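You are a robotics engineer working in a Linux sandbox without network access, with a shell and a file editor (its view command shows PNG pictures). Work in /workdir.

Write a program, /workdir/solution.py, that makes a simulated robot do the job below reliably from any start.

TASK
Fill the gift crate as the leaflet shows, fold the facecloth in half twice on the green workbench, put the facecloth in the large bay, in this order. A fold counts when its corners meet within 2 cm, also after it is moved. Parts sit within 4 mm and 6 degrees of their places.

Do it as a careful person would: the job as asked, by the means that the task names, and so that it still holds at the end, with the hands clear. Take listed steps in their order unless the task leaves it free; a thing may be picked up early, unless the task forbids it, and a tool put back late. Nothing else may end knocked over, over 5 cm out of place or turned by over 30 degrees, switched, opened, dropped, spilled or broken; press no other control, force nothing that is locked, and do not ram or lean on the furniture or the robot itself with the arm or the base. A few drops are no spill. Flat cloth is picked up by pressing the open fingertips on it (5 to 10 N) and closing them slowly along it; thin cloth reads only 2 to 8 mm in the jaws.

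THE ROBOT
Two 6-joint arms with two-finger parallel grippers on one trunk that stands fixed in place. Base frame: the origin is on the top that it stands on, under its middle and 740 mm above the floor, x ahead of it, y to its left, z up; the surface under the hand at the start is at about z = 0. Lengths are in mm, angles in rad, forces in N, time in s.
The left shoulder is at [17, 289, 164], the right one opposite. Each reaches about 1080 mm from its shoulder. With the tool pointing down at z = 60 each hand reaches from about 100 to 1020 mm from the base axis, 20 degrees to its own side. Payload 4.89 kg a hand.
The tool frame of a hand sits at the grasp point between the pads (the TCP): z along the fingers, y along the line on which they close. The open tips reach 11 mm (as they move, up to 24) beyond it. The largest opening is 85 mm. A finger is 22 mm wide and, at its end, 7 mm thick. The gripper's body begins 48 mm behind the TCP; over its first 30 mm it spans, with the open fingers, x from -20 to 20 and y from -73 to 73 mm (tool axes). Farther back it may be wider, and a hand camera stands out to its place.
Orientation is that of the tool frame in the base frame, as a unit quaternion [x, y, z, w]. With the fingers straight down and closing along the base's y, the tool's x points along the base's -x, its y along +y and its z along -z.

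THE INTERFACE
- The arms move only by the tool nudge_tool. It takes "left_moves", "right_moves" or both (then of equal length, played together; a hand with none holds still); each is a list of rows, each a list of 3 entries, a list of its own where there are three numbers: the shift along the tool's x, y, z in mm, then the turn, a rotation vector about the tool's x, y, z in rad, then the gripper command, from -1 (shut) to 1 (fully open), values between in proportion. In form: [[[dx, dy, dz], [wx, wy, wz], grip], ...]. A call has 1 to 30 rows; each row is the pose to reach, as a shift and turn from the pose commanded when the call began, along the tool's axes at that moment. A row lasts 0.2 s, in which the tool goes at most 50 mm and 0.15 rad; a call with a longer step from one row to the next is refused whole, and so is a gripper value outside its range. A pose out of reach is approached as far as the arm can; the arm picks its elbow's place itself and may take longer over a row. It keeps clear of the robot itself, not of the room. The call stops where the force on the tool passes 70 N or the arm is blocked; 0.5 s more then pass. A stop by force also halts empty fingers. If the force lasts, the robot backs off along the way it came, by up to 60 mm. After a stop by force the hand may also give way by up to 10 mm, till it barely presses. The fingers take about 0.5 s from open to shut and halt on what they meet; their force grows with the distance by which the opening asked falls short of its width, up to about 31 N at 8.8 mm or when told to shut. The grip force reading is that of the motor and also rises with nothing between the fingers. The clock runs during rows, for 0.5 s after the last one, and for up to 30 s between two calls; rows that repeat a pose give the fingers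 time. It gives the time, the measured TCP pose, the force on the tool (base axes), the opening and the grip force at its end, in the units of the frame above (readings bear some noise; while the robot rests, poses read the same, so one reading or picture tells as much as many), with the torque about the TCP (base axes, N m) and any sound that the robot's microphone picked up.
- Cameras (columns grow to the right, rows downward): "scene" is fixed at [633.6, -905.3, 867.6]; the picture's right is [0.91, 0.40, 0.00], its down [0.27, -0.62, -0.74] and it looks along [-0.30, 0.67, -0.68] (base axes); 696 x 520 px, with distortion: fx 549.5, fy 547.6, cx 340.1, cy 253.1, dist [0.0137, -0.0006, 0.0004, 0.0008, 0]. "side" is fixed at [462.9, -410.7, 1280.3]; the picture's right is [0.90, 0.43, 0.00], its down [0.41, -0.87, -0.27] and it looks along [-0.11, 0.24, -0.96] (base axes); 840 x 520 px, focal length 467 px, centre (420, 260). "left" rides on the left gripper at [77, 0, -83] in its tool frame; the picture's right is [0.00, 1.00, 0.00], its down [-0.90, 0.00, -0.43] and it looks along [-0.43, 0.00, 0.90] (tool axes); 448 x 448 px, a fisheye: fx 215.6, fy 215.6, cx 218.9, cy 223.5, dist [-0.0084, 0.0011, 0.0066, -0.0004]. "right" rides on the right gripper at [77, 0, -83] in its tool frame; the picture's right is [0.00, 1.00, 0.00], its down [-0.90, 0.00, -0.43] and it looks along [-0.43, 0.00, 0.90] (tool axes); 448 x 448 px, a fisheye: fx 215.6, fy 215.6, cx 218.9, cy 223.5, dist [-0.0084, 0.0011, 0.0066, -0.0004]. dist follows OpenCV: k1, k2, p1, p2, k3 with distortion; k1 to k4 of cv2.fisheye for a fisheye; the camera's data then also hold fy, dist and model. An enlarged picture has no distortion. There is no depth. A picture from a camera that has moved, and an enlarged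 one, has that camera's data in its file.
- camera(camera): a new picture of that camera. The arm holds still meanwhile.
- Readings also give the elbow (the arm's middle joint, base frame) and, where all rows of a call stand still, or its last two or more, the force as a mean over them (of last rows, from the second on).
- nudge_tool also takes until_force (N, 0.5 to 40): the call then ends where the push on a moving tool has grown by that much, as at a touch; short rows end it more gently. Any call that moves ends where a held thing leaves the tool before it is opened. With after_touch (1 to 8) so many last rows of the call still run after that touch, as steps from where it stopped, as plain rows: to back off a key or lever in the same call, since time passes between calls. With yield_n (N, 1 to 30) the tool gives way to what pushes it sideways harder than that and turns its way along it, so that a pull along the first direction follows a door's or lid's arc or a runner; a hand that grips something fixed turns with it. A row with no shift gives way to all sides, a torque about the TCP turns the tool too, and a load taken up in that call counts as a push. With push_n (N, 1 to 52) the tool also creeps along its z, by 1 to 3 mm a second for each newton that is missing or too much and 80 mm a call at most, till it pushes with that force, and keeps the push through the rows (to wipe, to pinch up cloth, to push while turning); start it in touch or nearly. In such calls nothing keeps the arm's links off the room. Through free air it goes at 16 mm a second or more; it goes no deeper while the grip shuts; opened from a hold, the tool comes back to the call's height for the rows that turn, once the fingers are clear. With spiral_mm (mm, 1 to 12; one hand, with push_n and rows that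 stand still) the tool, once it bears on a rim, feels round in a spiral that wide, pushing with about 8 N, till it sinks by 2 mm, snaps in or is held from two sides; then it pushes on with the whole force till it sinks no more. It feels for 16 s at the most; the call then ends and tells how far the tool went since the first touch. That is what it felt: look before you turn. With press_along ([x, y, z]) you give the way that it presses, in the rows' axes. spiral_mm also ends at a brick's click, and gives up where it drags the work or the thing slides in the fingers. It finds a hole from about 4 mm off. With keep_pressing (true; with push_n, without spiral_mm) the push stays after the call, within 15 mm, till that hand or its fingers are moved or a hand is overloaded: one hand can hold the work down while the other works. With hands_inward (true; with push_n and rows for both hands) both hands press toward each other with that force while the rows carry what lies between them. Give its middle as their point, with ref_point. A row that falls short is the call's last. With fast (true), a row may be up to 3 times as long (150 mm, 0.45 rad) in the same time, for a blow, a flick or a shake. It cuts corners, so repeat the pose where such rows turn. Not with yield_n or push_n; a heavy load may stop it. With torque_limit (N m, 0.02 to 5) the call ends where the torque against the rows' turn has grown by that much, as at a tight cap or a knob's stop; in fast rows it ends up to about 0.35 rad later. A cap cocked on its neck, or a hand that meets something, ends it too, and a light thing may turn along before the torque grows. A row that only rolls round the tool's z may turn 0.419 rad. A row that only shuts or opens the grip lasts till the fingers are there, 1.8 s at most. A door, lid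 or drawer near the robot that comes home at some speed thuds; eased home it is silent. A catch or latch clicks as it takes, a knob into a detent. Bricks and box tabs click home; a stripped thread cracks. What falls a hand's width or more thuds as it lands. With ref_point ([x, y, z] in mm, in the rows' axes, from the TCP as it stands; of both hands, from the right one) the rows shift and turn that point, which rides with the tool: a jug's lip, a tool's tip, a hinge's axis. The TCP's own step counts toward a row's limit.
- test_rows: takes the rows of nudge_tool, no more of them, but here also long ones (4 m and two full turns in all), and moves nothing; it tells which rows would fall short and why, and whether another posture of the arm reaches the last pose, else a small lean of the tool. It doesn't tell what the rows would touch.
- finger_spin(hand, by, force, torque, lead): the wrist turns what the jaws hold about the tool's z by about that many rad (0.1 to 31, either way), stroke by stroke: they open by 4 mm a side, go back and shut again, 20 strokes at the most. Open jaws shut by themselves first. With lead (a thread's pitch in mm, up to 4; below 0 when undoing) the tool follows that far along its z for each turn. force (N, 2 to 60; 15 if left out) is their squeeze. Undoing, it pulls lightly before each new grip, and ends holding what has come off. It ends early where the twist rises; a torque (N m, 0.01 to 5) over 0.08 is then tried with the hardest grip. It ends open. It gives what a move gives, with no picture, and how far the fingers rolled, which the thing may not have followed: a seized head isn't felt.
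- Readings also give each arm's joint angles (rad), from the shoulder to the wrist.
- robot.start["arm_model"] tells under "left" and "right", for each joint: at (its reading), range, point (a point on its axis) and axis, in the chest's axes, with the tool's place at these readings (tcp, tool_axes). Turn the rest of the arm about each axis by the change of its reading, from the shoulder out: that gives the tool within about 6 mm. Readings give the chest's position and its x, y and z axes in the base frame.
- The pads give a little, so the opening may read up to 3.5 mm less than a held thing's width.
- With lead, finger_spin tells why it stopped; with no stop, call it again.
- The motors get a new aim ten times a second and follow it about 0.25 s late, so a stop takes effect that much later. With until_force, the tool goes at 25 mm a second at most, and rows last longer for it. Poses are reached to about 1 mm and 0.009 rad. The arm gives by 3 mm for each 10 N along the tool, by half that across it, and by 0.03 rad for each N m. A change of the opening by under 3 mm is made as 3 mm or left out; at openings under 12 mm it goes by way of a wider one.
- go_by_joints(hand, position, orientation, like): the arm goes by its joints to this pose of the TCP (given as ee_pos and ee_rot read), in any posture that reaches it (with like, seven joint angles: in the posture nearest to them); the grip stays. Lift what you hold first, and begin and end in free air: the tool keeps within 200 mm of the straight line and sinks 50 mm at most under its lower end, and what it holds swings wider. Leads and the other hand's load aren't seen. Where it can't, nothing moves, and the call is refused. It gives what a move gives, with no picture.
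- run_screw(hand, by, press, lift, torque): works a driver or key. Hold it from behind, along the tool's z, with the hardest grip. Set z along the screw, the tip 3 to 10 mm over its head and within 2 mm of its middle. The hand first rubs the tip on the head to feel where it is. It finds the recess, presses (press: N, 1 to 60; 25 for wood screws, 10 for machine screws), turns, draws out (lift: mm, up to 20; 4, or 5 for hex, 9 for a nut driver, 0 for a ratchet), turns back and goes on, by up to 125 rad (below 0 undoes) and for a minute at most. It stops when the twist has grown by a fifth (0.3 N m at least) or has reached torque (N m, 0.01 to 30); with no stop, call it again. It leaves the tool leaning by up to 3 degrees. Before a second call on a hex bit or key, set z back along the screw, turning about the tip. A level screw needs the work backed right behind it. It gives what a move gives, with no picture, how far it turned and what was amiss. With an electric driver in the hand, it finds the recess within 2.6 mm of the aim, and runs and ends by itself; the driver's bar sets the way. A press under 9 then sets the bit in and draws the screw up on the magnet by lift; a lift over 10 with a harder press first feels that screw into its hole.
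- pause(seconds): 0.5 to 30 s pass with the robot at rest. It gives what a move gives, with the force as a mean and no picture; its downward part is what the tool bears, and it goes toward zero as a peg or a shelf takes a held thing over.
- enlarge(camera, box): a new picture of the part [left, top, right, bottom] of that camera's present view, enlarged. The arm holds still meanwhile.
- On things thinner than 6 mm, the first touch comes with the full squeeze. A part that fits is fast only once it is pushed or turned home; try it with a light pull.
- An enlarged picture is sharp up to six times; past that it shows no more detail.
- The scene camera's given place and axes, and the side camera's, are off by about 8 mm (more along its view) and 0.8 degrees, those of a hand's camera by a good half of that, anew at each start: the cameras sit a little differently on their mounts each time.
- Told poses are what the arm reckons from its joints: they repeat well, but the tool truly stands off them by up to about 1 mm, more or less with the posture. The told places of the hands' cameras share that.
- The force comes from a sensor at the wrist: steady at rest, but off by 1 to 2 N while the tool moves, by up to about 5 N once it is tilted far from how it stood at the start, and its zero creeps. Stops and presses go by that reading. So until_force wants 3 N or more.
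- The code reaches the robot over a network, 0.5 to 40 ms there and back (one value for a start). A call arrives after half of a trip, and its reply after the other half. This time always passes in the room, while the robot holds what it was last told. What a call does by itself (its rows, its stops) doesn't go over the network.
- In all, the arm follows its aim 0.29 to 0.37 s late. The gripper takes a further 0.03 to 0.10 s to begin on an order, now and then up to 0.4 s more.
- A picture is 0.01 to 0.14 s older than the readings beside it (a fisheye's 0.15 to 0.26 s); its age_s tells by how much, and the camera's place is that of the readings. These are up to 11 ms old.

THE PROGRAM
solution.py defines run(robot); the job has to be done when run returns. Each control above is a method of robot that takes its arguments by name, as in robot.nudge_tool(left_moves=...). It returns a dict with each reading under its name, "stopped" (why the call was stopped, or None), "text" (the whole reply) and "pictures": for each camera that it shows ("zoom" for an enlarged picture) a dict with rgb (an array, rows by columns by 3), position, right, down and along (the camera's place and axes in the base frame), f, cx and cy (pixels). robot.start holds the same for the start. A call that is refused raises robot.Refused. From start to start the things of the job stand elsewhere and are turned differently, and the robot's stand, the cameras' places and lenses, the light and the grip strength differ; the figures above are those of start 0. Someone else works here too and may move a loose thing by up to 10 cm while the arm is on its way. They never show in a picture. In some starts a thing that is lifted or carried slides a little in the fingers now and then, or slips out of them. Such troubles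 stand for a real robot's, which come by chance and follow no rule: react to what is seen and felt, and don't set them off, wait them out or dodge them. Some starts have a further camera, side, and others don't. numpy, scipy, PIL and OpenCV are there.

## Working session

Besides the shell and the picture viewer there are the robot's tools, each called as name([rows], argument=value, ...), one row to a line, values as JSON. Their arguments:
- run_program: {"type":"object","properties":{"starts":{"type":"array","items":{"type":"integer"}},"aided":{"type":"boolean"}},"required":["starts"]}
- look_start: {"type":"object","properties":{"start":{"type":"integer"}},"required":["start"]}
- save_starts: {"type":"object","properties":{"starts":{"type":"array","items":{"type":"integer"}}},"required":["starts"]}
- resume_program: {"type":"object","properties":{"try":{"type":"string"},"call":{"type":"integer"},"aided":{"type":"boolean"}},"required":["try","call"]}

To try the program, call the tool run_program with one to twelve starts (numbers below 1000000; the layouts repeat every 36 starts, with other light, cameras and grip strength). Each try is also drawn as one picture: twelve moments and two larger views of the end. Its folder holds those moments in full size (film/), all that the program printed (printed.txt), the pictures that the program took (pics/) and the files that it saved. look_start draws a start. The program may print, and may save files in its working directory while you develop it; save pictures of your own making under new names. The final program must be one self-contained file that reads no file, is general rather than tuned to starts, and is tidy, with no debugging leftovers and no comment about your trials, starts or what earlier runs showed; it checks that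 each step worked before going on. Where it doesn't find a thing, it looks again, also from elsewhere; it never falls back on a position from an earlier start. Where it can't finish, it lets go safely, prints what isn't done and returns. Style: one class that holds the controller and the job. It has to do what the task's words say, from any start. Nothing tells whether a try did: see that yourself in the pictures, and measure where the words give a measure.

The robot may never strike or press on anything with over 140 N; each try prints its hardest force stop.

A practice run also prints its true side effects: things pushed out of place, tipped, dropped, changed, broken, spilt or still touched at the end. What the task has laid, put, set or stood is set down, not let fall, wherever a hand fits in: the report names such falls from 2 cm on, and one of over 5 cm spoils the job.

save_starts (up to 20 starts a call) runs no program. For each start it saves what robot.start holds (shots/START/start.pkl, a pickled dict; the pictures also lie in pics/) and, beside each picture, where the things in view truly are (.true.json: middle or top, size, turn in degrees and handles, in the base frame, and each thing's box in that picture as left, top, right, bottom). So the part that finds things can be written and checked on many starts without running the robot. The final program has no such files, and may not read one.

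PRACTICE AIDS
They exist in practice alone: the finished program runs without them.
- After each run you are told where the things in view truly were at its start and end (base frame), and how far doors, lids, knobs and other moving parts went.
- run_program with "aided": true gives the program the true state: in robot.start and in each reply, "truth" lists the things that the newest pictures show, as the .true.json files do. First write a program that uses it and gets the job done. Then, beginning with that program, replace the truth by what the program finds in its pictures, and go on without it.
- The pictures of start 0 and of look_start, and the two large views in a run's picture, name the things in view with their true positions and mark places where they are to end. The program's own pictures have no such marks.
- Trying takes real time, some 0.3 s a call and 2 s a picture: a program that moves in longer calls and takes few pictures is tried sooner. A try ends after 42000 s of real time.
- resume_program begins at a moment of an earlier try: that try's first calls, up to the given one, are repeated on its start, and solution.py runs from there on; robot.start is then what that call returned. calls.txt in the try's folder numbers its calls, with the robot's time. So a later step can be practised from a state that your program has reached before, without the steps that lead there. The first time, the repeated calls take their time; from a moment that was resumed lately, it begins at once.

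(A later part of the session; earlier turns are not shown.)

run_program(starts=[100,101,102,103,104,105,106,107,108,109,110,111])

```text
start 100: the program ran to its end; ended at 889 s after 541 calls; force stops 0; side effects: none; picture: runs/060_start100/film.png
truly, at the start (base frame, mm): pine gift crate middle [540.0, -10.0, 20.0], turned 90.0 degrees; long divider middle [550.0, -183.0, 26.0], turned 180.0 degrees; short divider middle [649.0, -240.0, 26.0], turned 90.0 degrees; short divider middle [583.0, -240.0, 26.0], turned 90.0 degrees; short divider middle [517.0, -240.0, 26.0], turned 90.0 degrees; short divider middle [451.0, -240.0, 26.0], turned 90.0 degrees; pink serum bottle middle [724.0, -372.0, 42.0], turned -32.0 degrees; teal toner flask middle [667.0, -456.0, 48.0], turned -155.0 degrees; orange sun lotion bottle middle [485.0, -459.0, 43.0], turned 179.0 degrees; purple night cream jar middle [722.0, -284.0, 28.0], turned 94.0 degrees; blue cleanser bottle middle [600.0, -310.0, 47.0], turned -180.0 degrees; facecloth middle [447.0, 305.0, 25.0], its own corners [[413.0, 245.0, 3.0], [497.0, 300.0, 3.0], [476.0, 459.0, 3.0], [398.0, 242.0, 3.0]], 29% lying open; green workbench top [350.0, 80.0, 0.0], turned 90.0 degrees; large bay top [567.0, -10.0, 5.0], turned 90.0 degrees; board of gift parts middle [550.0, -280.0, 8.0], turned 90.0 degrees; gift set leaflet middle [232.0, -50.0, 133.0], turned 81.0 degrees
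truly, at the end (base frame, mm): pine gift crate middle [540.0, -10.0, 20.0], turned 90.0 degrees; long divider middle [469.0, -10.0, 23.0], turned -90.0 degrees; short divider middle [443.0, 65.0, 23.0], turned 0.0 degrees; short divider middle [444.0, 16.0, 23.0], turned 0.0 degrees; short divider middle [443.0, -35.0, 23.0], turned 0.0 degrees; short divider middle [444.0, -85.0, 23.0], turned 0.0 degrees; pink serum bottle middle [444.0, -110.0, 47.0], turned 67.0 degrees; teal toner flask middle [443.0, -60.0, 53.0], turned -46.0 degrees; orange sun lotion bottle middle [444.0, -9.0, 48.0], turned -57.0 degrees; purple night cream jar middle [443.0, 39.0, 33.0], turned -176.0 degrees; blue cleanser bottle middle [444.0, 90.0, 44.0], turned -96.0 degrees; facecloth middle [566.0, -7.0, 18.0], its own corners [[491.0, 70.0, 14.0], [497.0, 57.0, 13.0], [495.0, 56.0, 8.0], [494.0, 61.0, 31.0]], 26% lying open; green workbench top [350.0, 80.0, 0.0], turned 90.0 degrees; large bay top [567.0, -10.0, 5.0], turned 90.0 degrees; board of gift parts middle [551.0, -280.0, 8.0], turned 90.0 degrees
The job is done.

start 101: the program ran to its end; ended at 1048 s after 607 calls; force stops 0; side effects: none; picture: runs/060_start101/film.png
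truly, at the start (base frame, mm): pine gift crate middle [556.0, -89.0, 20.0], turned 84.0 degrees; long divider middle [550.0, -283.0, 26.0], turned 180.0 degrees; short divider middle [649.0, -340.0, 26.0], turned 90.0 degrees; short divider middle [583.0, -340.0, 26.0], turned 90.0 degrees; short divider middle [517.0, -340.0, 26.0], turned 90.0 degrees; short divider middle [451.0, -340.0, 26.0], turned 90.0 degrees; pink serum bottle middle [374.0, -519.0, 42.0], turned -11.0 degrees; teal toner flask middle [589.0, -570.0, 20.0], turned 4.0 degrees; orange sun lotion bottle middle [653.0, -568.0, 43.0], turned 71.0 degrees; purple night cream jar middle [395.0, -373.0, 32.0], turned 30.0 degrees; blue cleanser bottle middle [600.0, -410.0, 47.0], turned 180.0 degrees; facecloth middle [565.0, 250.0, 25.0], its own corners [[554.0, 180.0, 3.0], [614.0, 262.0, 3.0], [563.0, 403.0, 3.0], [536.0, 177.0, 3.0]], 29% lying open; green workbench top [350.0, -20.0, 0.0], turned 90.0 degrees; large bay top [583.0, -91.0, 5.0], turned 84.0 degrees; board of gift parts middle [550.0, -380.0, 8.0], turned 90.0 degrees; gift set leaflet middle [221.0, -127.0, 133.0], turned 96.0 degrees
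truly, at the end (base frame, mm): pine gift crate middle [555.0, -88.0, 20.0], turned 85.0 degrees; long divider middle [484.0, -81.0, 23.0], turned -95.0 degrees; short divider middle [461.0, -54.0, 23.0], turned 175.0 degrees; short divider middle [456.0, -103.0, 23.0], turned 175.0 degrees; short divider middle [452.0, -153.0, 23.0], turned 175.0 degrees; short divider middle [466.0, -4.0, 23.0], turned 175.0 degrees; pink serum bottle middle [449.0, -179.0, 47.0], turned 122.0 degrees; teal toner flask middle [454.0, -129.0, 53.0], turned 159.0 degrees; orange sun lotion bottle middle [458.0, -79.0, 48.0], turned 178.0 degrees; purple night cream jar middle [464.0, -29.0, 33.0], turned 126.0 degrees; blue cleanser bottle middle [468.0, 20.0, 44.0], turned -80.0 degrees; facecloth middle [584.0, -81.0, 19.0], its own corners [[521.0, -6.0, 21.0], [517.0, 1.0, 11.0], [519.0, -17.0, 14.0], [525.0, -5.0, 16.0]], 25% lying open; green workbench top [350.0, -20.0, 0.0], turned 90.0 degrees; large bay top [582.0, -90.0, 5.0], turned 85.0 degrees; board of gift parts middle [550.0, -380.0, 8.0], turned 90.0 degrees
The job is done.

start 102: the program ran to its end; ended at 2982 s after 1477 calls; force stops 0; side effects: none; picture: runs/060_start102/film.png
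truly, at the start (base frame, mm): pine gift crate middle [490.0, -110.0, 20.0], turned 90.0 degrees; long divider middle [500.0, -283.0, 26.0], turned 180.0 degrees; short divider middle [599.0, -340.0, 26.0], turned 90.0 degrees; short divider middle [533.0, -340.0, 26.0], turned 90.0 degrees; short divider middle [467.0, -340.0, 26.0], turned 90.0 degrees; short divider middle [401.0, -340.0, 26.0], turned 90.0 degrees; pink serum bottle middle [312.0, -406.0, 42.0], turned 0.0 degrees; teal toner flask middle [688.0, -261.0, 48.0], turned 151.0 degrees; orange sun lotion bottle middle [553.0, -559.0, 20.0], turned 4.0 degrees; purple night cream jar middle [427.0, -558.0, 28.0], turned -54.0 degrees; blue cleanser bottle middle [550.0, -410.0, 47.0], turned -180.0 degrees; facecloth middle [449.0, 218.0, 24.0], its own corners [[412.0, 163.0, 3.0], [500.0, 203.0, 3.0], [498.0, 369.0, 3.0], [384.0, 162.0, 3.0]], 30% lying open; green workbench top [300.0, -20.0, 0.0], turned 90.0 degrees; large bay top [517.0, -110.0, 5.0], turned 90.0 degrees; gift set leaflet middle [194.0, -136.0, 133.0], turned 87.0 degrees; board of gift parts middle [500.0, -380.0, 8.0], turned 90.0 degrees
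truly, at the end (base frame, mm): pine gift crate middle [490.0, -109.0, 20.0], turned 90.0 degrees; long divider middle [418.0, -109.0, 23.0], turned -90.0 degrees; short divider middle [393.0, -34.0, 23.0], turned 180.0 degrees; short divider middle [393.0, -84.0, 23.0], turned 180.0 degrees; short divider middle [393.0, -134.0, 23.0], turned 180.0 degrees; short divider middle [393.0, -184.0, 23.0], turned 180.0 degrees; pink serum bottle middle [394.0, -209.0, 47.0], turned 110.0 degrees; teal toner flask middle [393.0, -159.0, 53.0], turned -126.0 degrees; orange sun lotion bottle middle [393.0, -109.0, 48.0], turned 99.0 degrees; purple night cream jar middle [394.0, -60.0, 33.0], turned 53.0 degrees; blue cleanser bottle middle [394.0, -9.0, 44.0], turned -78.0 degrees; facecloth middle [357.0, 233.0, 12.0], its own corners [[292.0, 183.0, 20.0], [263.0, 191.0, 16.0], [265.0, 190.0, 10.0], [268.0, 187.0, 3.0]], 27% lying open; green workbench top [300.0, -20.0, 0.0], turned 90.0 degrees; large bay top [517.0, -109.0, 5.0], turned 90.0 degrees; board of gift parts middle [500.0, -380.0, 8.0], turned 90.0 degrees
Trying again: no clear way for the left arm
Trying again: the fingers did not get the orange bottle
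Trying again: the fingers did not get the orange bottle
Trying again: something is under the orange bottle
Trying again: the fingers did not get the orange bottle
Trying again: the left arm was stopped: stopped in row 5 (left hand): the arm was blocked; the commanded pose is now the measured one
Trying again: the right arm was stopped: stopped in row 1 (right hand): the held thing left the tool; the commanded pose is now the measured one
Trying again: the hands cannot take the facecloth where it lies
Trying again: the hands cannot take the facecloth where it lies
Trying again: the hands cannot take the facecloth where it lies
Trying again: the hands cannot take the facecloth where it lies
Trying again: the hands cannot take the facecloth where it lies
Trying again: the hands cannot take the facecloth where it lies
Trying again: the hands cannot take the facecloth where it lies
Trying again: the hands cannot take the facecloth where it lies
Trying again: the hands cannot take the facecloth where it lies
Trying again: the hands cannot take the facecloth where it lies
Trying again: the hands cannot take the facecloth where it lies
Trying again: the hands cannot take the facecloth where it lies
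Stopped: the facecloth does not lie folded in the large bay
Not done: fold the facecloth and put it in the large bay

start 103: the program ran to its end; ended at 1067 s after 628 calls; force stops 0; side effects: none; picture: runs/060_start103/film.png
truly, at the start (base frame, mm): pine gift crate middle [571.0, 11.0, 20.0], turned 82.0 degrees; long divider middle [550.0, -183.0, 26.0], turned 180.0 degrees; short divider middle [649.0, -240.0, 26.0], turned 90.0 degrees; short divider middle [583.0, -240.0, 26.0], turned 90.0 degrees; short divider middle [517.0, -240.0, 26.0], turned 90.0 degrees; short divider middle [451.0, -240.0, 26.0], turned 90.0 degrees; pink serum bottle middle [706.0, -391.0, 42.0], turned 135.0 degrees; teal toner flask middle [597.0, -437.0, 48.0], turned -27.0 degrees; orange sun lotion bottle middle [508.0, -443.0, 43.0], turned -79.0 degrees; purple night cream jar middle [725.0, -292.0, 28.0], turned -6.0 degrees; blue cleanser bottle middle [600.0, -310.0, 47.0], turned 180.0 degrees; facecloth middle [502.0, 409.0, 24.0], its own corners [[473.0, 341.0, 3.0], [555.0, 406.0, 3.0], [519.0, 557.0, 3.0], [439.0, 332.0, 5.0]], 29% lying open; green workbench top [350.0, 80.0, 0.0], turned 90.0 degrees; large bay top [597.0, 8.0, 5.0], turned 82.0 degrees; board of gift parts middle [550.0, -280.0, 8.0], turned 90.0 degrees; gift set leaflet middle [217.0, -9.0, 133.0], turned 83.0 degrees
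truly, at the end (base frame, mm): pine gift crate middle [570.0, 12.0, 20.0], turned 82.0 degrees; long divider middle [499.0, 22.0, 23.0], turned -98.0 degrees; short divider middle [484.0, 101.0, 23.0], turned -8.0 degrees; short divider middle [478.0, 51.0, 23.0], turned -8.0 degrees; short divider middle [471.0, 2.0, 23.0], turned -8.0 degrees; short divider middle [463.0, -48.0, 23.0], turned -8.0 degrees; pink serum bottle middle [461.0, -73.0, 47.0], turned -142.0 degrees; teal toner flask middle [469.0, -23.0, 53.0], turned 77.0 degrees; orange sun lotion bottle middle [474.0, 26.0, 48.0], turned 31.0 degrees; purple night cream jar middle [481.0, 74.0, 33.0], turned 71.0 degrees; blue cleanser bottle middle [488.0, 125.0, 44.0], turned -103.0 degrees; facecloth middle [593.0, 15.0, 19.0], its own corners [[527.0, 92.0, 18.0], [531.0, 89.0, 13.0], [526.0, 88.0, 8.0], [534.0, 92.0, 31.0]], 25% lying open; green workbench top [350.0, 80.0, 0.0], turned 90.0 degrees; large bay top [597.0, 9.0, 5.0], turned 82.0 degrees; board of gift parts middle [550.0, -280.0, 8.0], turned 90.0 degrees
Trying again: the right arm was stopped: stopped in row 13 (right hand): the held thing left the tool; the commanded pose is now the measured one
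Trying again: the left arm was stopped: stopped in row 4 (left hand): the held thing left the tool; the commanded pose is now the measured one
The job is done.

start 104: the program ran to its end; ended at 963 s after 568 calls; force stops 0; side effects: none; picture: runs/060_start104/film.png
truly, at the start (base frame, mm): pine gift crate middle [565.0, 8.0, 20.0], turned 95.0 degrees; long divider middle [550.0, -183.0, 26.0], turned 180.0 degrees; short divider middle [649.0, -240.0, 26.0], turned 90.0 degrees; short divider middle [583.0, -240.0, 26.0], turned 90.0 degrees; short divider middle [517.0, -240.0, 26.0], turned 90.0 degrees; short divider middle [451.0, -240.0, 26.0], turned 90.0 degrees; pink serum bottle middle [499.0, -464.0, 19.0], turned 180.0 degrees; teal toner flask middle [677.0, -434.0, 48.0], turned -166.0 degrees; orange sun lotion bottle middle [340.0, -334.0, 43.0], turned 168.0 degrees; purple night cream jar middle [739.0, -303.0, 20.0], turned 93.0 degrees; blue cleanser bottle middle [600.0, -310.0, 47.0], turned -180.0 degrees; facecloth middle [448.0, 390.0, 24.0], its own corners [[407.0, 331.0, 4.0], [501.0, 378.0, 3.0], [505.0, 529.0, 3.0], [351.0, 337.0, 4.0]], 31% lying open; green workbench top [350.0, 80.0, 0.0], turned 90.0 degrees; large bay top [592.0, 10.0, 5.0], turned 95.0 degrees; board of gift parts middle [550.0, -280.0, 8.0], turned 90.0 degrees; gift set leaflet middle [247.0, -65.0, 133.0], turned 79.0 degrees
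truly, at the end (base frame, mm): pine gift crate middle [565.0, 8.0, 20.0], turned 95.0 degrees; long divider middle [494.0, 2.0, 23.0], turned -85.0 degrees; short divider middle [461.0, 74.0, 23.0], turned 5.0 degrees; short divider middle [467.0, 24.0, 23.0], turned 5.0 degrees; short divider middle [471.0, -25.0, 23.0], turned 5.0 degrees; short divider middle [476.0, -75.0, 23.0], turned 5.0 degrees; pink serum bottle middle [478.0, -101.0, 47.0], turned -106.0 degrees; teal toner flask middle [473.0, -50.0, 53.0], turned -50.0 degrees; orange sun lotion bottle middle [469.0, 0.0, 48.0], turned -81.0 degrees; purple night cream jar middle [465.0, 48.0, 33.0], turned -15.0 degrees; blue cleanser bottle middle [459.0, 99.0, 44.0], turned -89.0 degrees; facecloth middle [594.0, 15.0, 18.0], its own corners [[524.0, 88.0, 19.0], [524.0, 85.0, 12.0], [519.0, 81.0, 8.0], [527.0, 85.0, 28.0]], 26% lying open; large bay top [592.0, 11.0, 5.0], turned 95.0 degrees; board of gift parts middle [550.0, -280.0, 8.0], turned 90.0 degrees
The job is done.

start 105: the program ran to its end; ended at 941 s after 585 calls; force stops 0; side effects: none; picture: runs/060_start105/film.png
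truly, at the start (base frame, mm): pine gift crate middle [564.0, -85.0, 20.0], turned 94.0 degrees; long divider middle [721.0, -461.0, 18.0], turned 86.0 degrees; short divider middle [649.0, -340.0, 26.0], turned 90.0 degrees; short divider middle [583.0, -340.0, 26.0], turned 90.0 degrees; short divider middle [517.0, -340.0, 26.0], turned 90.0 degrees; short divider middle [451.0, -340.0, 26.0], turned 90.0 degrees; pink serum bottle middle [506.0, -555.0, 42.0], turned -118.0 degrees; teal toner flask middle [322.0, -396.0, 48.0], turned 30.0 degrees; orange sun lotion bottle middle [664.0, -557.0, 43.0], turned -74.0 degrees; purple night cream jar middle [574.0, -543.0, 28.0], turned -12.0 degrees; blue cleanser bottle middle [600.0, -410.0, 47.0], turned -180.0 degrees; facecloth middle [531.0, 223.0, 25.0], its own corners [[498.0, 165.0, 3.0], [581.0, 219.0, 3.0], [560.0, 377.0, 3.0], [482.0, 161.0, 3.0]], 29% lying open; green workbench top [350.0, -20.0, 0.0], turned 90.0 degrees; large bay top [591.0, -83.0, 5.0], turned 94.0 degrees; board of gift parts middle [550.0, -380.0, 8.0], turned 90.0 degrees
truly, at the end (base frame, mm): pine gift crate middle [563.0, -86.0, 20.0], turned 94.0 degrees; long divider middle [492.0, -91.0, 23.0], turned -86.0 degrees; short divider middle [462.0, -18.0, 23.0], turned -176.0 degrees; short divider middle [465.0, -68.0, 23.0], turned -177.0 degrees; short divider middle [468.0, -117.0, 23.0], turned -177.0 degrees; short divider middle [471.0, -167.0, 23.0], turned -177.0 degrees; pink serum bottle middle [474.0, -191.0, 47.0], turned 5.0 degrees; teal toner flask middle [470.0, -141.0, 53.0], turned 26.0 degrees; orange sun lotion bottle middle [467.0, -93.0, 48.0], turned 44.0 degrees; purple night cream jar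 middle [464.0, -43.0, 33.0], turned 105.0 degrees; blue cleanser bottle middle [461.0, 7.0, 44.0], turned -72.0 degrees; facecloth middle [586.0, -72.0, 18.0], its own corners [[512.0, -4.0, 18.0], [509.0, -9.0, 14.0], [506.0, -11.0, 8.0], [515.0, -10.0, 30.0]], 26% lying open; green workbench top [350.0, -20.0, 0.0], turned 90.0 degrees; large bay top [590.0, -84.0, 5.0], turned 94.0 degrees; board of gift parts middle [551.0, -380.0, 8.0], turned 90.0 degrees
Trying again: the right arm was stopped: stopped in row 5 (right hand): the held thing left the tool; the commanded pose is now the measured one
The job is done.

start 106: the program ran to its end; ended at 1492 s after 779 calls; force stops 0; side effects: none; picture: runs/060_start106/film.png
truly, at the start (base frame, mm): pine gift crate middle [550.0, -16.0, 20.0], turned 87.0 degrees; long divider middle [382.0, -323.0, 24.0], turned -170.0 degrees; short divider middle [649.0, -240.0, 26.0], turned 90.0 degrees; short divider middle [583.0, -240.0, 26.0], turned 90.0 degrees; short divider middle [517.0, -240.0, 26.0], turned 90.0 degrees; short divider middle [451.0, -240.0, 26.0], turned 90.0 degrees; pink serum bottle middle [721.0, -322.0, 42.0], turned -143.0 degrees; teal toner flask middle [517.0, -472.0, 48.0], turned 5.0 degrees; orange sun lotion bottle middle [613.0, -467.0, 43.0], turned 119.0 degrees; purple night cream jar middle [332.0, -408.0, 28.0], turned 102.0 degrees; blue cleanser bottle middle [600.0, -310.0, 47.0], turned 180.0 degrees; facecloth middle [533.0, 369.0, 25.0], its own corners [[518.0, 298.0, 3.0], [581.0, 379.0, 3.0], [532.0, 520.0, 3.0], [511.0, 301.0, 3.0]], 29% lying open; green workbench top [350.0, 80.0, 0.0], turned 90.0 degrees; large bay top [577.0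, -17.0, 5.0], turned 87.0 degrees; board of gift parts middle [550.0, -280.0, 8.0], turned 90.0 degrees; gift set leaflet middle [247.0, -46.0, 133.0], turned 91.0 degrees
truly, at the end (base frame, mm): pine gift crate middle [549.0, -16.0, 20.0], turned 88.0 degrees; long divider middle [477.0, -13.0, 23.0], turned -92.0 degrees; short divider middle [453.0, 13.0, 23.0], turned -3.0 degrees; short divider middle [455.0, 63.0, 23.0], turned -2.0 degrees; short divider middle [451.0, -36.0, 23.0], turned -2.0 degrees; short divider middle [449.0, -87.0, 23.0], turned -2.0 degrees; pink serum bottle middle [448.0, -112.0, 47.0], turned -47.0 degrees; teal toner flask middle [450.0, -61.0, 53.0], turned 112.0 degrees; orange sun lotion bottle middle [452.0, -12.0, 48.0], turned -134.0 degrees; purple night cream jar middle [454.0, 38.0, 33.0], turned -148.0 degrees; blue cleanser bottle middle [456.0, 88.0, 44.0], turned -81.0 degrees; facecloth middle [579.0, -12.0, 18.0], its own corners [[520.0, 72.0, 19.0], [517.0, 68.0, 14.0], [515.0, 68.0, 8.0], [519.0, 57.0, 31.0]], 26% lying open; green workbench top [350.0, 80.0, 0.0], turned 90.0 degrees; large bay top [575.0, -17.0, 5.0], turned 88.0 degrees
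Trying again: the arms were stopped: stopped in row 20 (right hand): the held thing left the tool; the commanded pose is now the measured one
Trying again: the fingers do not hold the facecloth
The job is done.

start 107: the program ran to its end; ended at 911 s after 559 calls; force stops 0; side effects: none; picture: runs/060_start107/film.png
truly, at the start (base frame, mm): pine gift crate middle [540.0, -4.0, 20.0], turned 90.0 degrees; long divider middle [407.0, -308.0, 26.0], turned 179.0 degrees; short divider middle [649.0, -240.0, 26.0], turned 90.0 degrees; short divider middle [583.0, -240.0, 26.0], turned 90.0 degrees; short divider middle [517.0, -240.0, 26.0], turned 90.0 degrees; short divider middle [451.0, -240.0, 26.0], turned 90.0 degrees; pink serum bottle middle [338.0, -426.0, 42.0], turned 21.0 degrees; teal toner flask middle [536.0, -412.0, 48.0], turned 172.0 degrees; orange sun lotion bottle middle [368.0, -212.0, 20.0], turned 79.0 degrees; purple night cream jar middle [616.0, -449.0, 28.0], turned -125.0 degrees; blue cleanser bottle middle [600.0, -310.0, 47.0], turned 180.0 degrees; facecloth middle [577.0, 358.0, 24.0], its own corners [[524.0, 307.0, 3.0], [627.0, 333.0, 3.0], [649.0, 490.0, 3.0], [471.0, 324.0, 5.0]], 31% lying open; green workbench top [350.0, 80.0, 0.0], turned 90.0 degrees; large bay top [567.0, -4.0, 5.0], turned 90.0 degrees; board of gift parts middle [550.0, -280.0, 8.0], turned 90.0 degrees; gift set leaflet middle [212.0, -55.0, 133.0], turned 95.0 degrees
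truly, at the end (base frame, mm): pine gift crate middle [540.0, -3.0, 20.0], turned 90.0 degrees; long divider middle [469.0, -4.0, 23.0], turned -90.0 degrees; short divider middle [444.0, 22.0, 23.0], turned -1.0 degrees; short divider middle [444.0, -28.0, 23.0], turned -1.0 degrees; short divider middle [444.0, -78.0, 23.0], turned -1.0 degrees; short divider middle [443.0, 71.0, 23.0], turned 0.0 degrees; pink serum bottle middle [444.0, -104.0, 47.0], turned 130.0 degrees; teal toner flask middle [443.0, -53.0, 53.0], turned -77.0 degrees; orange sun lotion bottle middle [443.0, -3.0, 48.0], turned -5.0 degrees; purple night cream jar middle [444.0, 46.0, 33.0], turned -15.0 degrees; blue cleanser bottle middle [443.0, 96.0, 44.0], turned -80.0 degrees; facecloth middle [562.0, 1.0, 18.0], its own corners [[487.0, 73.0, 17.0], [493.0, 73.0, 12.0], [492.0, 62.0, 8.0], [495.0, 70.0, 31.0]], 27% lying open; green workbench top [350.0, 80.0, 0.0], turned 90.0 degrees; large bay top [567.0, -3.0, 5.0], turned 90.0 degrees; board of gift parts middle [549.0, -280.0, 8.0], turned 90.0 degrees
The job is done.

start 108: the program ran to its end; ended at 1016 s after 628 calls; force stops 0; side effects: none; picture: runs/060_start108/film.png
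truly, at the start (base frame, mm): pine gift crate middle [515.0, -50.0, 20.0], turned 90.0 degrees; long divider middle [558.0, -242.0, 26.0], turned -179.0 degrees; short divider middle [599.0, -290.0, 26.0], turned 90.0 degrees; short divider middle [533.0, -290.0, 26.0], turned 90.0 degrees; short divider middle [467.0, -290.0, 26.0], turned 90.0 degrees; short divider middle [401.0, -290.0, 26.0], turned 90.0 degrees; pink serum bottle middle [607.0, -397.0, 50.0], turned -24.0 degrees; teal toner flask middle [308.0, -471.0, 48.0], turned 42.0 degrees; orange sun lotion bottle middle [299.0, -379.0, 43.0], turned -149.0 degrees; purple night cream jar middle [397.0, -500.0, 21.0], turned -3.0 degrees; blue cleanser bottle middle [550.0, -360.0, 47.0], turned 180.0 degrees; facecloth middle [432.0, 234.0, 25.0], its own corners [[378.0, 186.0, 3.0], [482.0, 209.0, 3.0], [506.0, 363.0, 3.0], [335.0, 197.0, 4.0]], 29% lying open; green workbench top [300.0, 30.0, 0.0], turned 90.0 degrees; large bay top [542.0, -50.0, 5.0], turned 90.0 degrees; board of gift parts middle [500.0, -330.0, 8.0], turned 90.0 degrees; gift set leaflet middle [212.0, -105.0, 133.0], turned 80.0 degrees
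truly, at the end (base frame, mm): pine gift crate middle [514.0, -50.0, 20.0], turned 90.0 degrees; long divider middle [442.0, -49.0, 23.0], turned -90.0 degrees; short divider middle [418.0, 25.0, 23.0], turned 180.0 degrees; short divider middle [417.0, -25.0, 23.0], turned 0.0 degrees; short divider middle [417.0, -124.0, 23.0], turned -180.0 degrees; short divider middle [418.0, -74.0, 23.0], turned 180.0 degrees; pink serum bottle middle [417.0, -149.0, 47.0], turned 78.0 degrees; teal toner flask middle [417.0, -98.0, 53.0], turned -172.0 degrees; orange sun lotion bottle middle [417.0, -49.0, 48.0], turned -46.0 degrees; purple night cream jar middle [418.0, -1.0, 33.0], turned -12.0 degrees; blue cleanser bottle middle [419.0, 50.0, 44.0], turned -93.0 degrees; facecloth middle [540.0, -50.0, 18.0], its own corners [[466.0, 24.0, 18.0], [469.0, 20.0, 13.0], [468.0, 12.0, 8.0], [472.0, 22.0, 33.0]], 26% lying open; green workbench top [300.0, 30.0, 0.0], turned 90.0 degrees; large bay top [541.0, -50.0, 5.0], turned 90.0 degrees; gift set leaflet middle [212.0, -107.0, 133.0], turned 81.0 degrees; board of gift parts middle [499.0, -330.0, 8.0], turned 90.0 degrees
Trying again: the right arm was stopped: stopped in row 3 (right hand): the held thing left the tool; the commanded pose is now the measured one
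Trying again: the left arm was stopped: stopped in row 5 (left hand): the held thing left the tool; the commanded pose is now the measured one
The job is done.

start 109: the program ran to its end; ended at 1221 s after 700 calls; force stops 0; side effects: none; picture: runs/060_start109/film.png
truly, at the start (base frame, mm): pine gift crate middle [558.0, 5.0, 20.0], turned 95.0 degrees; long divider middle [550.0, -183.0, 26.0], turned 180.0 degrees; short divider middle [649.0, -240.0, 26.0], turned 90.0 degrees; short divider middle [583.0, -240.0, 26.0], turned 90.0 degrees; short divider middle [517.0, -240.0, 26.0], turned 90.0 degrees; short divider middle [451.0, -240.0, 26.0], turned 90.0 degrees; pink serum bottle middle [649.0, -473.0, 42.0], turned 16.0 degrees; teal toner flask middle [743.0, -223.0, 48.0], turned -59.0 degrees; orange sun lotion bottle middle [569.0, -470.0, 20.0], turned 175.0 degrees; purple night cream jar middle [413.0, -454.0, 28.0], turned -86.0 degrees; blue cleanser bottle middle [600.0, -310.0, 47.0], turned 180.0 degrees; facecloth middle [524.0, 361.0, 23.0], its own corners [[501.0, 292.0, 3.0], [582.0, 357.0, 3.0], [535.0, 511.0, 3.0], [458.0, 282.0, 3.0]], 30% lying open; green workbench top [350.0, 80.0, 0.0], turned 90.0 degrees; large bay top [585.0, 8.0, 5.0], turned 95.0 degrees; board of gift parts middle [550.0, -280.0, 8.0], turned 90.0 degrees; gift set leaflet middle [236.0, -42.0, 133.0], turned 76.0 degrees
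truly, at the end (base frame, mm): pine gift crate middle [558.0, 6.0, 20.0], turned 95.0 degrees; long divider middle [487.0, 0.0, 23.0], turned -85.0 degrees; short divider middle [455.0, 72.0, 23.0], turned 5.0 degrees; short divider middle [460.0, 22.0, 23.0], turned 5.0 degrees; short divider middle [464.0, -27.0, 23.0], turned 5.0 degrees; short divider middle [468.0, -77.0, 23.0], turned 5.0 degrees; pink serum bottle middle [471.0, -102.0, 47.0], turned 121.0 degrees; teal toner flask middle [466.0, -52.0, 53.0], turned 36.0 degrees; orange sun lotion bottle middle [462.0, -3.0, 48.0], turned 93.0 degrees; purple night cream jar middle [457.0, 46.0, 33.0], turned 49.0 degrees; blue cleanser bottle middle [453.0, 96.0, 44.0], turned -68.0 degrees; facecloth middle [584.0, 15.0, 19.0], its own corners [[506.0, 79.0, 24.0], [510.0, 74.0, 8.0], [511.0, 72.0, 13.0], [510.0, 87.0, 19.0]], 26% lying open; green workbench top [350.0, 80.0, 0.0], turned 90.0 degrees; large bay top [585.0, 8.0, 5.0], turned 95.0 degrees; board of gift parts middle [552.0, -280.0, 8.0], turned 90.0 degrees
Trying again: the right arm was stopped: stopped in row 4 (right hand): the held thing left the tool; the commanded pose is now the measured one
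Trying again: the right arm was stopped: stopped in row 4 (right hand): the held thing left the tool; the commanded pose is now the measured one
The job is done.

start 110: the program ran to its end; ended at 1018 s after 610 calls; force stops 0; side effects: none; picture: runs/060_start110/film.png
truly, at the start (base frame, mm): pine gift crate middle [516.0, -31.0, 20.0], turned 78.0 degrees; long divider middle [500.0, -233.0, 26.0], turned 180.0 degrees; short divider middle [599.0, -290.0, 26.0], turned 90.0 degrees; short divider middle [533.0, -290.0, 26.0], turned 90.0 degrees; short divider middle [467.0, -290.0, 26.0], turned 90.0 degrees; short divider middle [401.0, -290.0, 26.0], turned 90.0 degrees; pink serum bottle middle [299.0, -336.0, 19.0], turned 94.0 degrees; teal toner flask middle [572.0, -514.0, 48.0], turned 75.0 degrees; orange sun lotion bottle middle [667.0, -449.0, 43.0], turned 83.0 degrees; purple night cream jar middle [572.0, -428.0, 36.0], turned -107.0 degrees; blue cleanser bottle middle [550.0, -360.0, 47.0], turned -180.0 degrees; facecloth middle [513.0, 338.0, 25.0], its own corners [[485.0, 275.0, 6.0], [567.0, 337.0, 3.0], [532.0, 495.0, 3.0], [461.0, 271.0, 3.0]], 29% lying open; green workbench top [300.0, 30.0, 0.0], turned 90.0 degrees; large bay top [542.0, -37.0, 5.0], turned 78.0 degrees; gift set leaflet middle [189.0, -76.0, 133.0], turned 82.0 degrees; board of gift parts middle [500.0, -330.0, 8.0], turned 90.0 degrees
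truly, at the end (base frame, mm): pine gift crate middle [515.0, -30.0, 20.0], turned 78.0 degrees; long divider middle [446.0, -15.0, 23.0], turned -102.0 degrees; short divider middle [437.0, 63.0, 23.0], turned 168.0 degrees; short divider middle [427.0, 15.0, 23.0], turned -13.0 degrees; short divider middle [416.0, -34.0, 23.0], turned 167.0 degrees; short divider middle [404.0, -83.0, 23.0], turned 168.0 degrees; pink serum bottle middle [399.0, -106.0, 47.0], turned -92.0 degrees; teal toner flask middle [410.0, -58.0, 53.0], turned 175.0 degrees; orange sun lotion bottle middle [421.0, -10.0, 48.0], turned -175.0 degrees; purple night cream jar middle [432.0, 39.0, 33.0], turned 30.0 degrees; blue cleanser bottle middle [443.0, 87.0, 44.0], turned -93.0 degrees; facecloth middle [547.0, -24.0, 18.0], its own corners [[492.0, 49.0, 26.0], [501.0, 67.0, 8.0], [490.0, 61.0, 13.0], [498.0, 63.0, 22.0]], 25% lying open; green workbench top [300.0, 30.0, 0.0], turned 90.0 degrees; large bay top [542.0, -36.0, 5.0], turned 78.0 degrees; gift set leaflet middle [191.0, -77.0, 133.0], turned 83.0 degrees; board of gift parts middle [501.0, -330.0, 8.0], turned 90.0 degrees
The job is done.

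start 111: the program ran to its end; ended at 1466 s after 842 calls; force stops 0; side effects: none; picture: runs/060_start111/film.png
truly, at the start (base frame, mm): pine gift crate middle [559.0, -109.0, 20.0], turned 86.0 degrees; long divider middle [550.0, -283.0, 26.0], turned 180.0 degrees; short divider middle [649.0, -340.0, 26.0], turned 90.0 degrees; short divider middle [583.0, -340.0, 26.0], turned 90.0 degrees; short divider middle [517.0, -340.0, 26.0], turned 90.0 degrees; short divider middle [451.0, -340.0, 26.0], turned 90.0 degrees; pink serum bottle middle [384.0, -299.0, 42.0], turned -180.0 degrees; teal toner flask middle [415.0, -533.0, 48.0], turned 8.0 degrees; orange sun lotion bottle middle [718.0, -316.0, 43.0], turned 166.0 degrees; purple night cream jar middle [629.0, -552.0, 28.0], turned -175.0 degrees; blue cleanser bottle middle [600.0, -410.0, 47.0], turned -180.0 degrees; facecloth middle [523.0, 285.0, 25.0], its own corners [[519.0, 210.0, 3.0], [574.0, 295.0, 3.0], [490.0, 437.0, 3.0], [495.0, 206.0, 3.0]], 29% lying open; green workbench top [350.0, -20.0, 0.0], turned 90.0 degrees; large bay top [586.0, -111.0, 5.0], turned 86.0 degrees; board of gift parts middle [550.0, -380.0, 8.0], turned 90.0 degrees; gift set leaflet middle [222.0, -118.0, 133.0], turned 82.0 degrees
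truly, at the end (base frame, mm): pine gift crate middle [559.0, -109.0, 20.0], turned 86.0 degrees; long divider middle [488.0, -104.0, 23.0], turned -94.0 degrees; short divider middle [468.0, -27.0, 23.0], turned 176.0 degrees; short divider middle [464.0, -77.0, 23.0], turned 176.0 degrees; short divider middle [460.0, -127.0, 23.0], turned 176.0 degrees; short divider middle [458.0, -177.0, 23.0], turned 176.0 degrees; pink serum bottle middle [456.0, -203.0, 47.0], turned -100.0 degrees; teal toner flask middle [459.0, -151.0, 53.0], turned 115.0 degrees; orange sun lotion bottle middle [462.0, -103.0, 48.0], turned -94.0 degrees; purple night cream jar middle [466.0, -53.0, 33.0], turned -10.0 degrees; blue cleanser bottle middle [470.0, -3.0, 44.0], turned -74.0 degrees; facecloth middle [587.0, -105.0, 18.0], its own corners [[524.0, -24.0, 10.0], [527.0, -23.0, 15.0], [521.0, -28.0, 20.0], [529.0, -37.0, 31.0]], 25% lying open; green workbench top [350.0, -20.0, 0.0], turned 90.0 degrees; large bay top [586.0, -111.0, 5.0], turned 86.0 degrees; board of gift parts middle [549.0, -380.0, 8.0], turned 90.0 degrees
Trying again: the right arm was stopped: stopped in row 1 (right hand): the held thing left the tool; the commanded pose is now the measured one
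Trying again: the right arm was stopped: stopped in row 4 (right hand): the held thing left the tool; the commanded pose is now the measured one
Trying again: the right arm was stopped: stopped in row 4 (right hand): the held thing left the tool; the commanded pose is now the measured one
Trying again: the right arm was stopped: stopped in row 4 (right hand): the held thing left the tool; the commanded pose is now the measured one
Trying again: the right arm was stopped: stopped in row 13 (right hand): the held thing left the tool; the commanded pose is now the measured one
The job is done.
```

```bash
cd /workdir; ls runs/060_start102/pics | tail -3; ls exp tools | tr '\n' ' '
```

```text
974_zoom.png
993_zoom.json
993_zoom.png
exp: 40_cloth_035.txt 40_cloth_036.txt 40_cloth_039.txt 40_cloth_040.txt 40_cloth_044.txt 40_cloth_047.txt 40_cloth_052.txt 40_cloth_ctx7.txt c1.py c10.py c11.py c12.py c13.py c14.py c15.py c16.py c17.py c18.py c19.py c2.py c20.py c3.py c4.py c5.py c6.py c7.py c8.py c9.py d1.py d10.py d9.py debug.py e1.py e2.py e3.py e4.py f1.py f2.py f3.py lib0.py state.py state_020_90.py  tools: arm.py build.sh cl.sh colours.py cv.py dev.py dr.py e4.py ed.py f1.py fake.py fake2.py k.sh lanes.sh last.sh lay.py lg.sh mont.py off.py res.py rp.py scatter.py sj.py sn.py sum.py t_al.py t_br.py t_br2.py t_br3.py t_c.py t_c1.py t_cal.py t_cal2.py t_cal3.py t_cal4.py t_car.py t_d2.py t_d3.py t_d4.py t_d5.py t_d6.py t_d7.py t_d8.py t_dg.py t_dims.py t_div.py t_f2.py t_f3.py t_f4.py t_f5.py t_f6.py t_find.py t_fs.py t_h.py t_hit.py t_in.py t_k.py t_k2.py t_k3.py t_l12.py t_lane.py t_lane2.py t_leaf.py t_lying.py t_m.py t_m3.py t_m4.py t_m5.py t_map.py t_pick.py t_pl.py t_plan.py t_prof.py t_r1.py t_rack.py t_s.py t_s2.py t_se.py t_st.py t_strip.py t_tilt.py t_top.py t_top2.py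 t_top3.py t_way.py t_x.py t_y.py t_y2.py t_z.py tin.sh truth.py v_b.py v_in.py v_m.py var.py vs.py vv.py 
```

View /workdir/runs/060_start102/film.png

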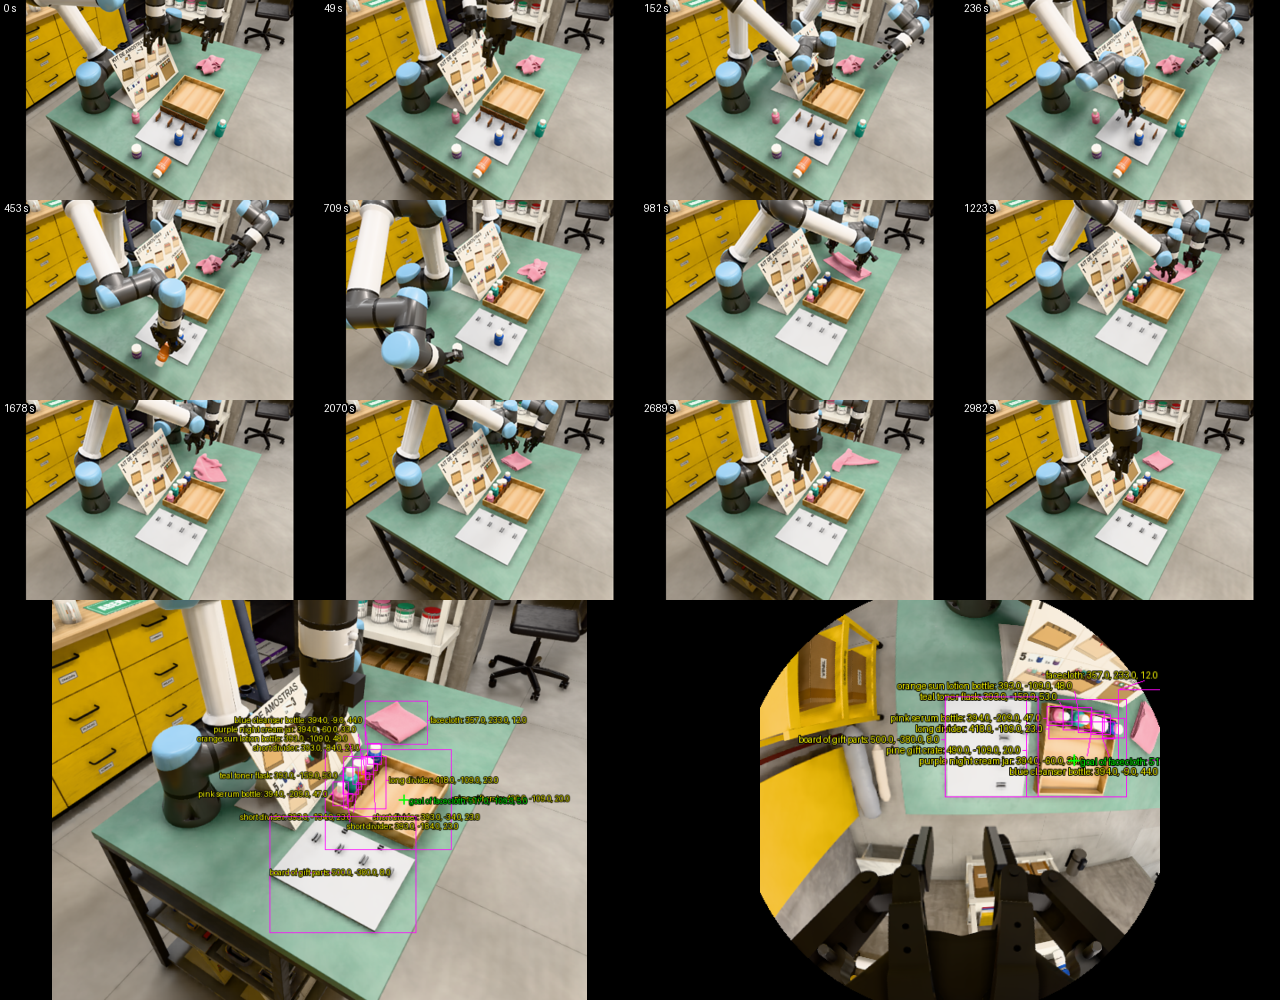

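```bash
cd /workdir; cat tools/t_s.py | cut -c1-260; cat tools/fake.py | cut -c1-200; grep -c test_rows runs/060_start102/calls.txt; tail -32 runs/060_start102/calls.txt | tr '\n' ';'
```

```text
from fake import *
import itertools
for s in map(int, sys.argv[1:]):
    j = cloth_scene(s); j.robot = Fake(j); j.now = dict(j.robot.st); L = j.things['leaflet']; o = ['%2d' % s]; t0 = time.time(); j.report = lambda *a: None
    j.measure_leaflet = lambda h: o.append('slid by ' + h)
    try:
        for h in S.HANDS: p = j.home(h); j.robot.st[h + '_ee_pos'] = list(p[:3]); j.robot.st[h + '_ee_rot'] = [0, 1, 0, 0]
        j.now = dict(j.robot.st)
        j.leaflet_home = j.spot(L); j.make_room_to_fold(); o += [(j.things['leaflet']['place'] - L['place'])[:2].round(), 'lane', j.lane.round(1), round(j.bench_free(j.lane, 300)), [round(j.bench_free(x, 150)) for x in j.strips], 'sp', [int(bool(j.plan_lead([j
        j.see_ends = lambda h, e, *a: e
        if len(sys.argv) < 9 or True:
            j.park('right'); lower = j.first_fold(j.free_hem(outl(j.ahead_of(j.lane, 296, 250)+ 0))) if j.free_hem(outl(j.ahead_of(j.lane, 296, 296))) is None else j.first_fold(j.free_hem(outl(j.ahead_of(j.lane, 296, 296)))); o.append('f1')
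            j.park('right'); e = j.edge(lower); Q = j.ahead_of(e, 300, 143)
            o.append('unfold %d' % any(j.spread_plans([j.as_tips(*lower)], True)))
            S.TWO_LAYERS = 99; o.append(j.second_fold(Q)); S.TWO_LAYERS = 0; o.append(j.second_fold(Q)); j.park('right'); C = np.roll(j.ahead_of(j.moved_edge(e, -77), 146, 143), -1, 0)
            o.append('reopen %s' % any(j.tug_plans(j.into_lane(outl(C), -j.heading(e[2]) - j.heading(e[2] + 1.57)))))
            cr = j.things['crate']; bay = outl(j.ahead_of(np.r_[j.placed(cr, [27, -75, 0])[:2], j.bearing(cr['axes'][:, 0])], 146, 146)); o.append('out of bay %s' % any(j.tug_plans(j.into_lane(bay, j.heading(-1.57)))))
            j.put_away(C); o.append('away')
            j.return_leaflet(); o.append('back')
    except RuntimeError as e: o.append('FAIL %s' % e)
    print(*o, '%.0fs' % (time.time() - t0), flush=True)
# a kinematic stand-in robot for catching python errors in the cloth code: fake.py start
from t_lane import *
import importlib.util, traceback, pickle
from scipy.spatial.transform import Rotation as R
class Fake:
    class Refused(Exception): pass
    def __init__(f, j): f.j = j; f.st = {k: v for k, v in j.now.items() if k not in ('pictures', 'truth')}
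    def test_rows(f, **k): return {'text': 'every row is in reach'}
    def nudge_tool(f, **k):
        for h in ('left', 'right'):
            if h + '_moves' in k:
                rows = k[h + '_moves']; assert 1 <= len(rows) <= 30
                last = np.zeros(3); lr = R.identity()
                for r in rows:
                    assert np.linalg.norm(np.array(r[0]) - last) <= 50.01, 'step'; assert (lr.inv() * R.from_rotvec(r[1])).magnitude() <= .1501, 'turn'; last = np.array(r[0]); lr = R.from_rotvec(r[1])
                A = R.from_quat(f.st[h + '_ee_rot']); r = rows[-1]
                f.st[h + '_ee_pos'] = list(np.array(f.st[h + '_ee_pos']) + A.apply(r[0])); f.st[h + '_ee_rot'] = list((A * R.from_rotvec(r[1])).as_quat()); f.st[h + '_finger_gap'] = max(6., (r[2] + 1)
                f.st['time_s'] += .1 * len(rows)
        return dict(f.st, stopped=None, text='')
def outl(Q):
    return np.concatenate([np.linspace(a, b, int(np.linalg.norm(b - a) / 2), endpoint=False) for a, b in zip(Q, np.roll(Q, -1, 0))])
if __name__ == '__main__':
    if len(sys.argv) > 2:
        spec = importlib.util.spec_from_file_location('solution', '/workdir/solution.py'); S = importlib.util.module_from_spec(spec); spec.loader.exec_module(S)
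    s = int(sys.argv[1]); j0 = cloth_scene(s); cls = getattr(S, 'Re', S.Job); j = cls.__new__(cls); j.__dict__.update(j0.__dict__); j.robot = Fake(j0); j.now = dict(j.robot.st)
    S._f = sys.stdout if len(sys.argv) > 2 else open('/dev/null', 'w'); j.calls = 0; j.n = 0; j.depth = 0; j.stack = []; j.truth = []; j.snap = lambda *a: None
    j.lane = pickle.load(open('/tmp/lane%d.pkl' % s, 'rb')); j.see_ends = lambda *a: np.zeros(3); seq = []
    heap = outl(j.ahead_of(j.moved_edge(j.lane, 0, 60, .3), 170, 150))
    def see(*a, **k):
        seq.append(1); n = len(seq)
        if n < 5: return heap
        if n == 5: return outl(j.ahead_of(j.lane, 296, 296))
        return outl(j.ahead_of(j.line, *((296, 142) if n == 6 else (146, 146))))
    j.see_cloth = see
    if cls is S.Job:
        f = j.fold
        def fold(*a): j.line = f(*a); return j.line
        j.fold = fold
    t0 = time.time(); line = j.fold_cloth(); print('folded', len(seq), time.time() - t0)
    j.put_away(j.facing(see(), j.heading(line[2] + np.pi / 2))); print('away', j.now['time_s'])
    j.gap['left'] = 0.0
    j.let_cloth_go(); print(j.pose('left'))
64
1446 2925.0 s nudge_tool;1447 2927.0 s nudge_tool;1448 2929.8 s nudge_tool;1449 2931.3 s nudge_tool;1450 2932.9 s nudge_tool;1451 2935.5 s nudge_tool;1452 2940.5 s nudge_tool;1453 2943.8 s nudge_tool;1454 2944.8 s pause;1455 2944.8 s enlarge;1456 2948.4 s nudge_tool;1457 2949.4 s pause;1458 2949.4 s enlarge;1459 2955.8 s nudge_tool;1460 2956.8 s pause;1461 2956.8 s enlarge;1462 2960.6 s nudge_tool;1463 2961.6 s pause;1464 2961.6 s enlarge;1465 2964.3 s nudge_tool;1466 2965.3 s pause;1467 2965.3 s enlarge;1468 2969.1 s nudge_tool;1469 2970.1 s pause;1470 2970.1 s enlarge;1471 2972.7 s nudge_tool;1472 2973.7 s pause;1473 2973.7 s enlarge;1474 2977.5 s nudge_tool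;1475 2978.5 s pause;1476 2978.5 s enlarge;1477 2981.6 s nudge_tool;
```

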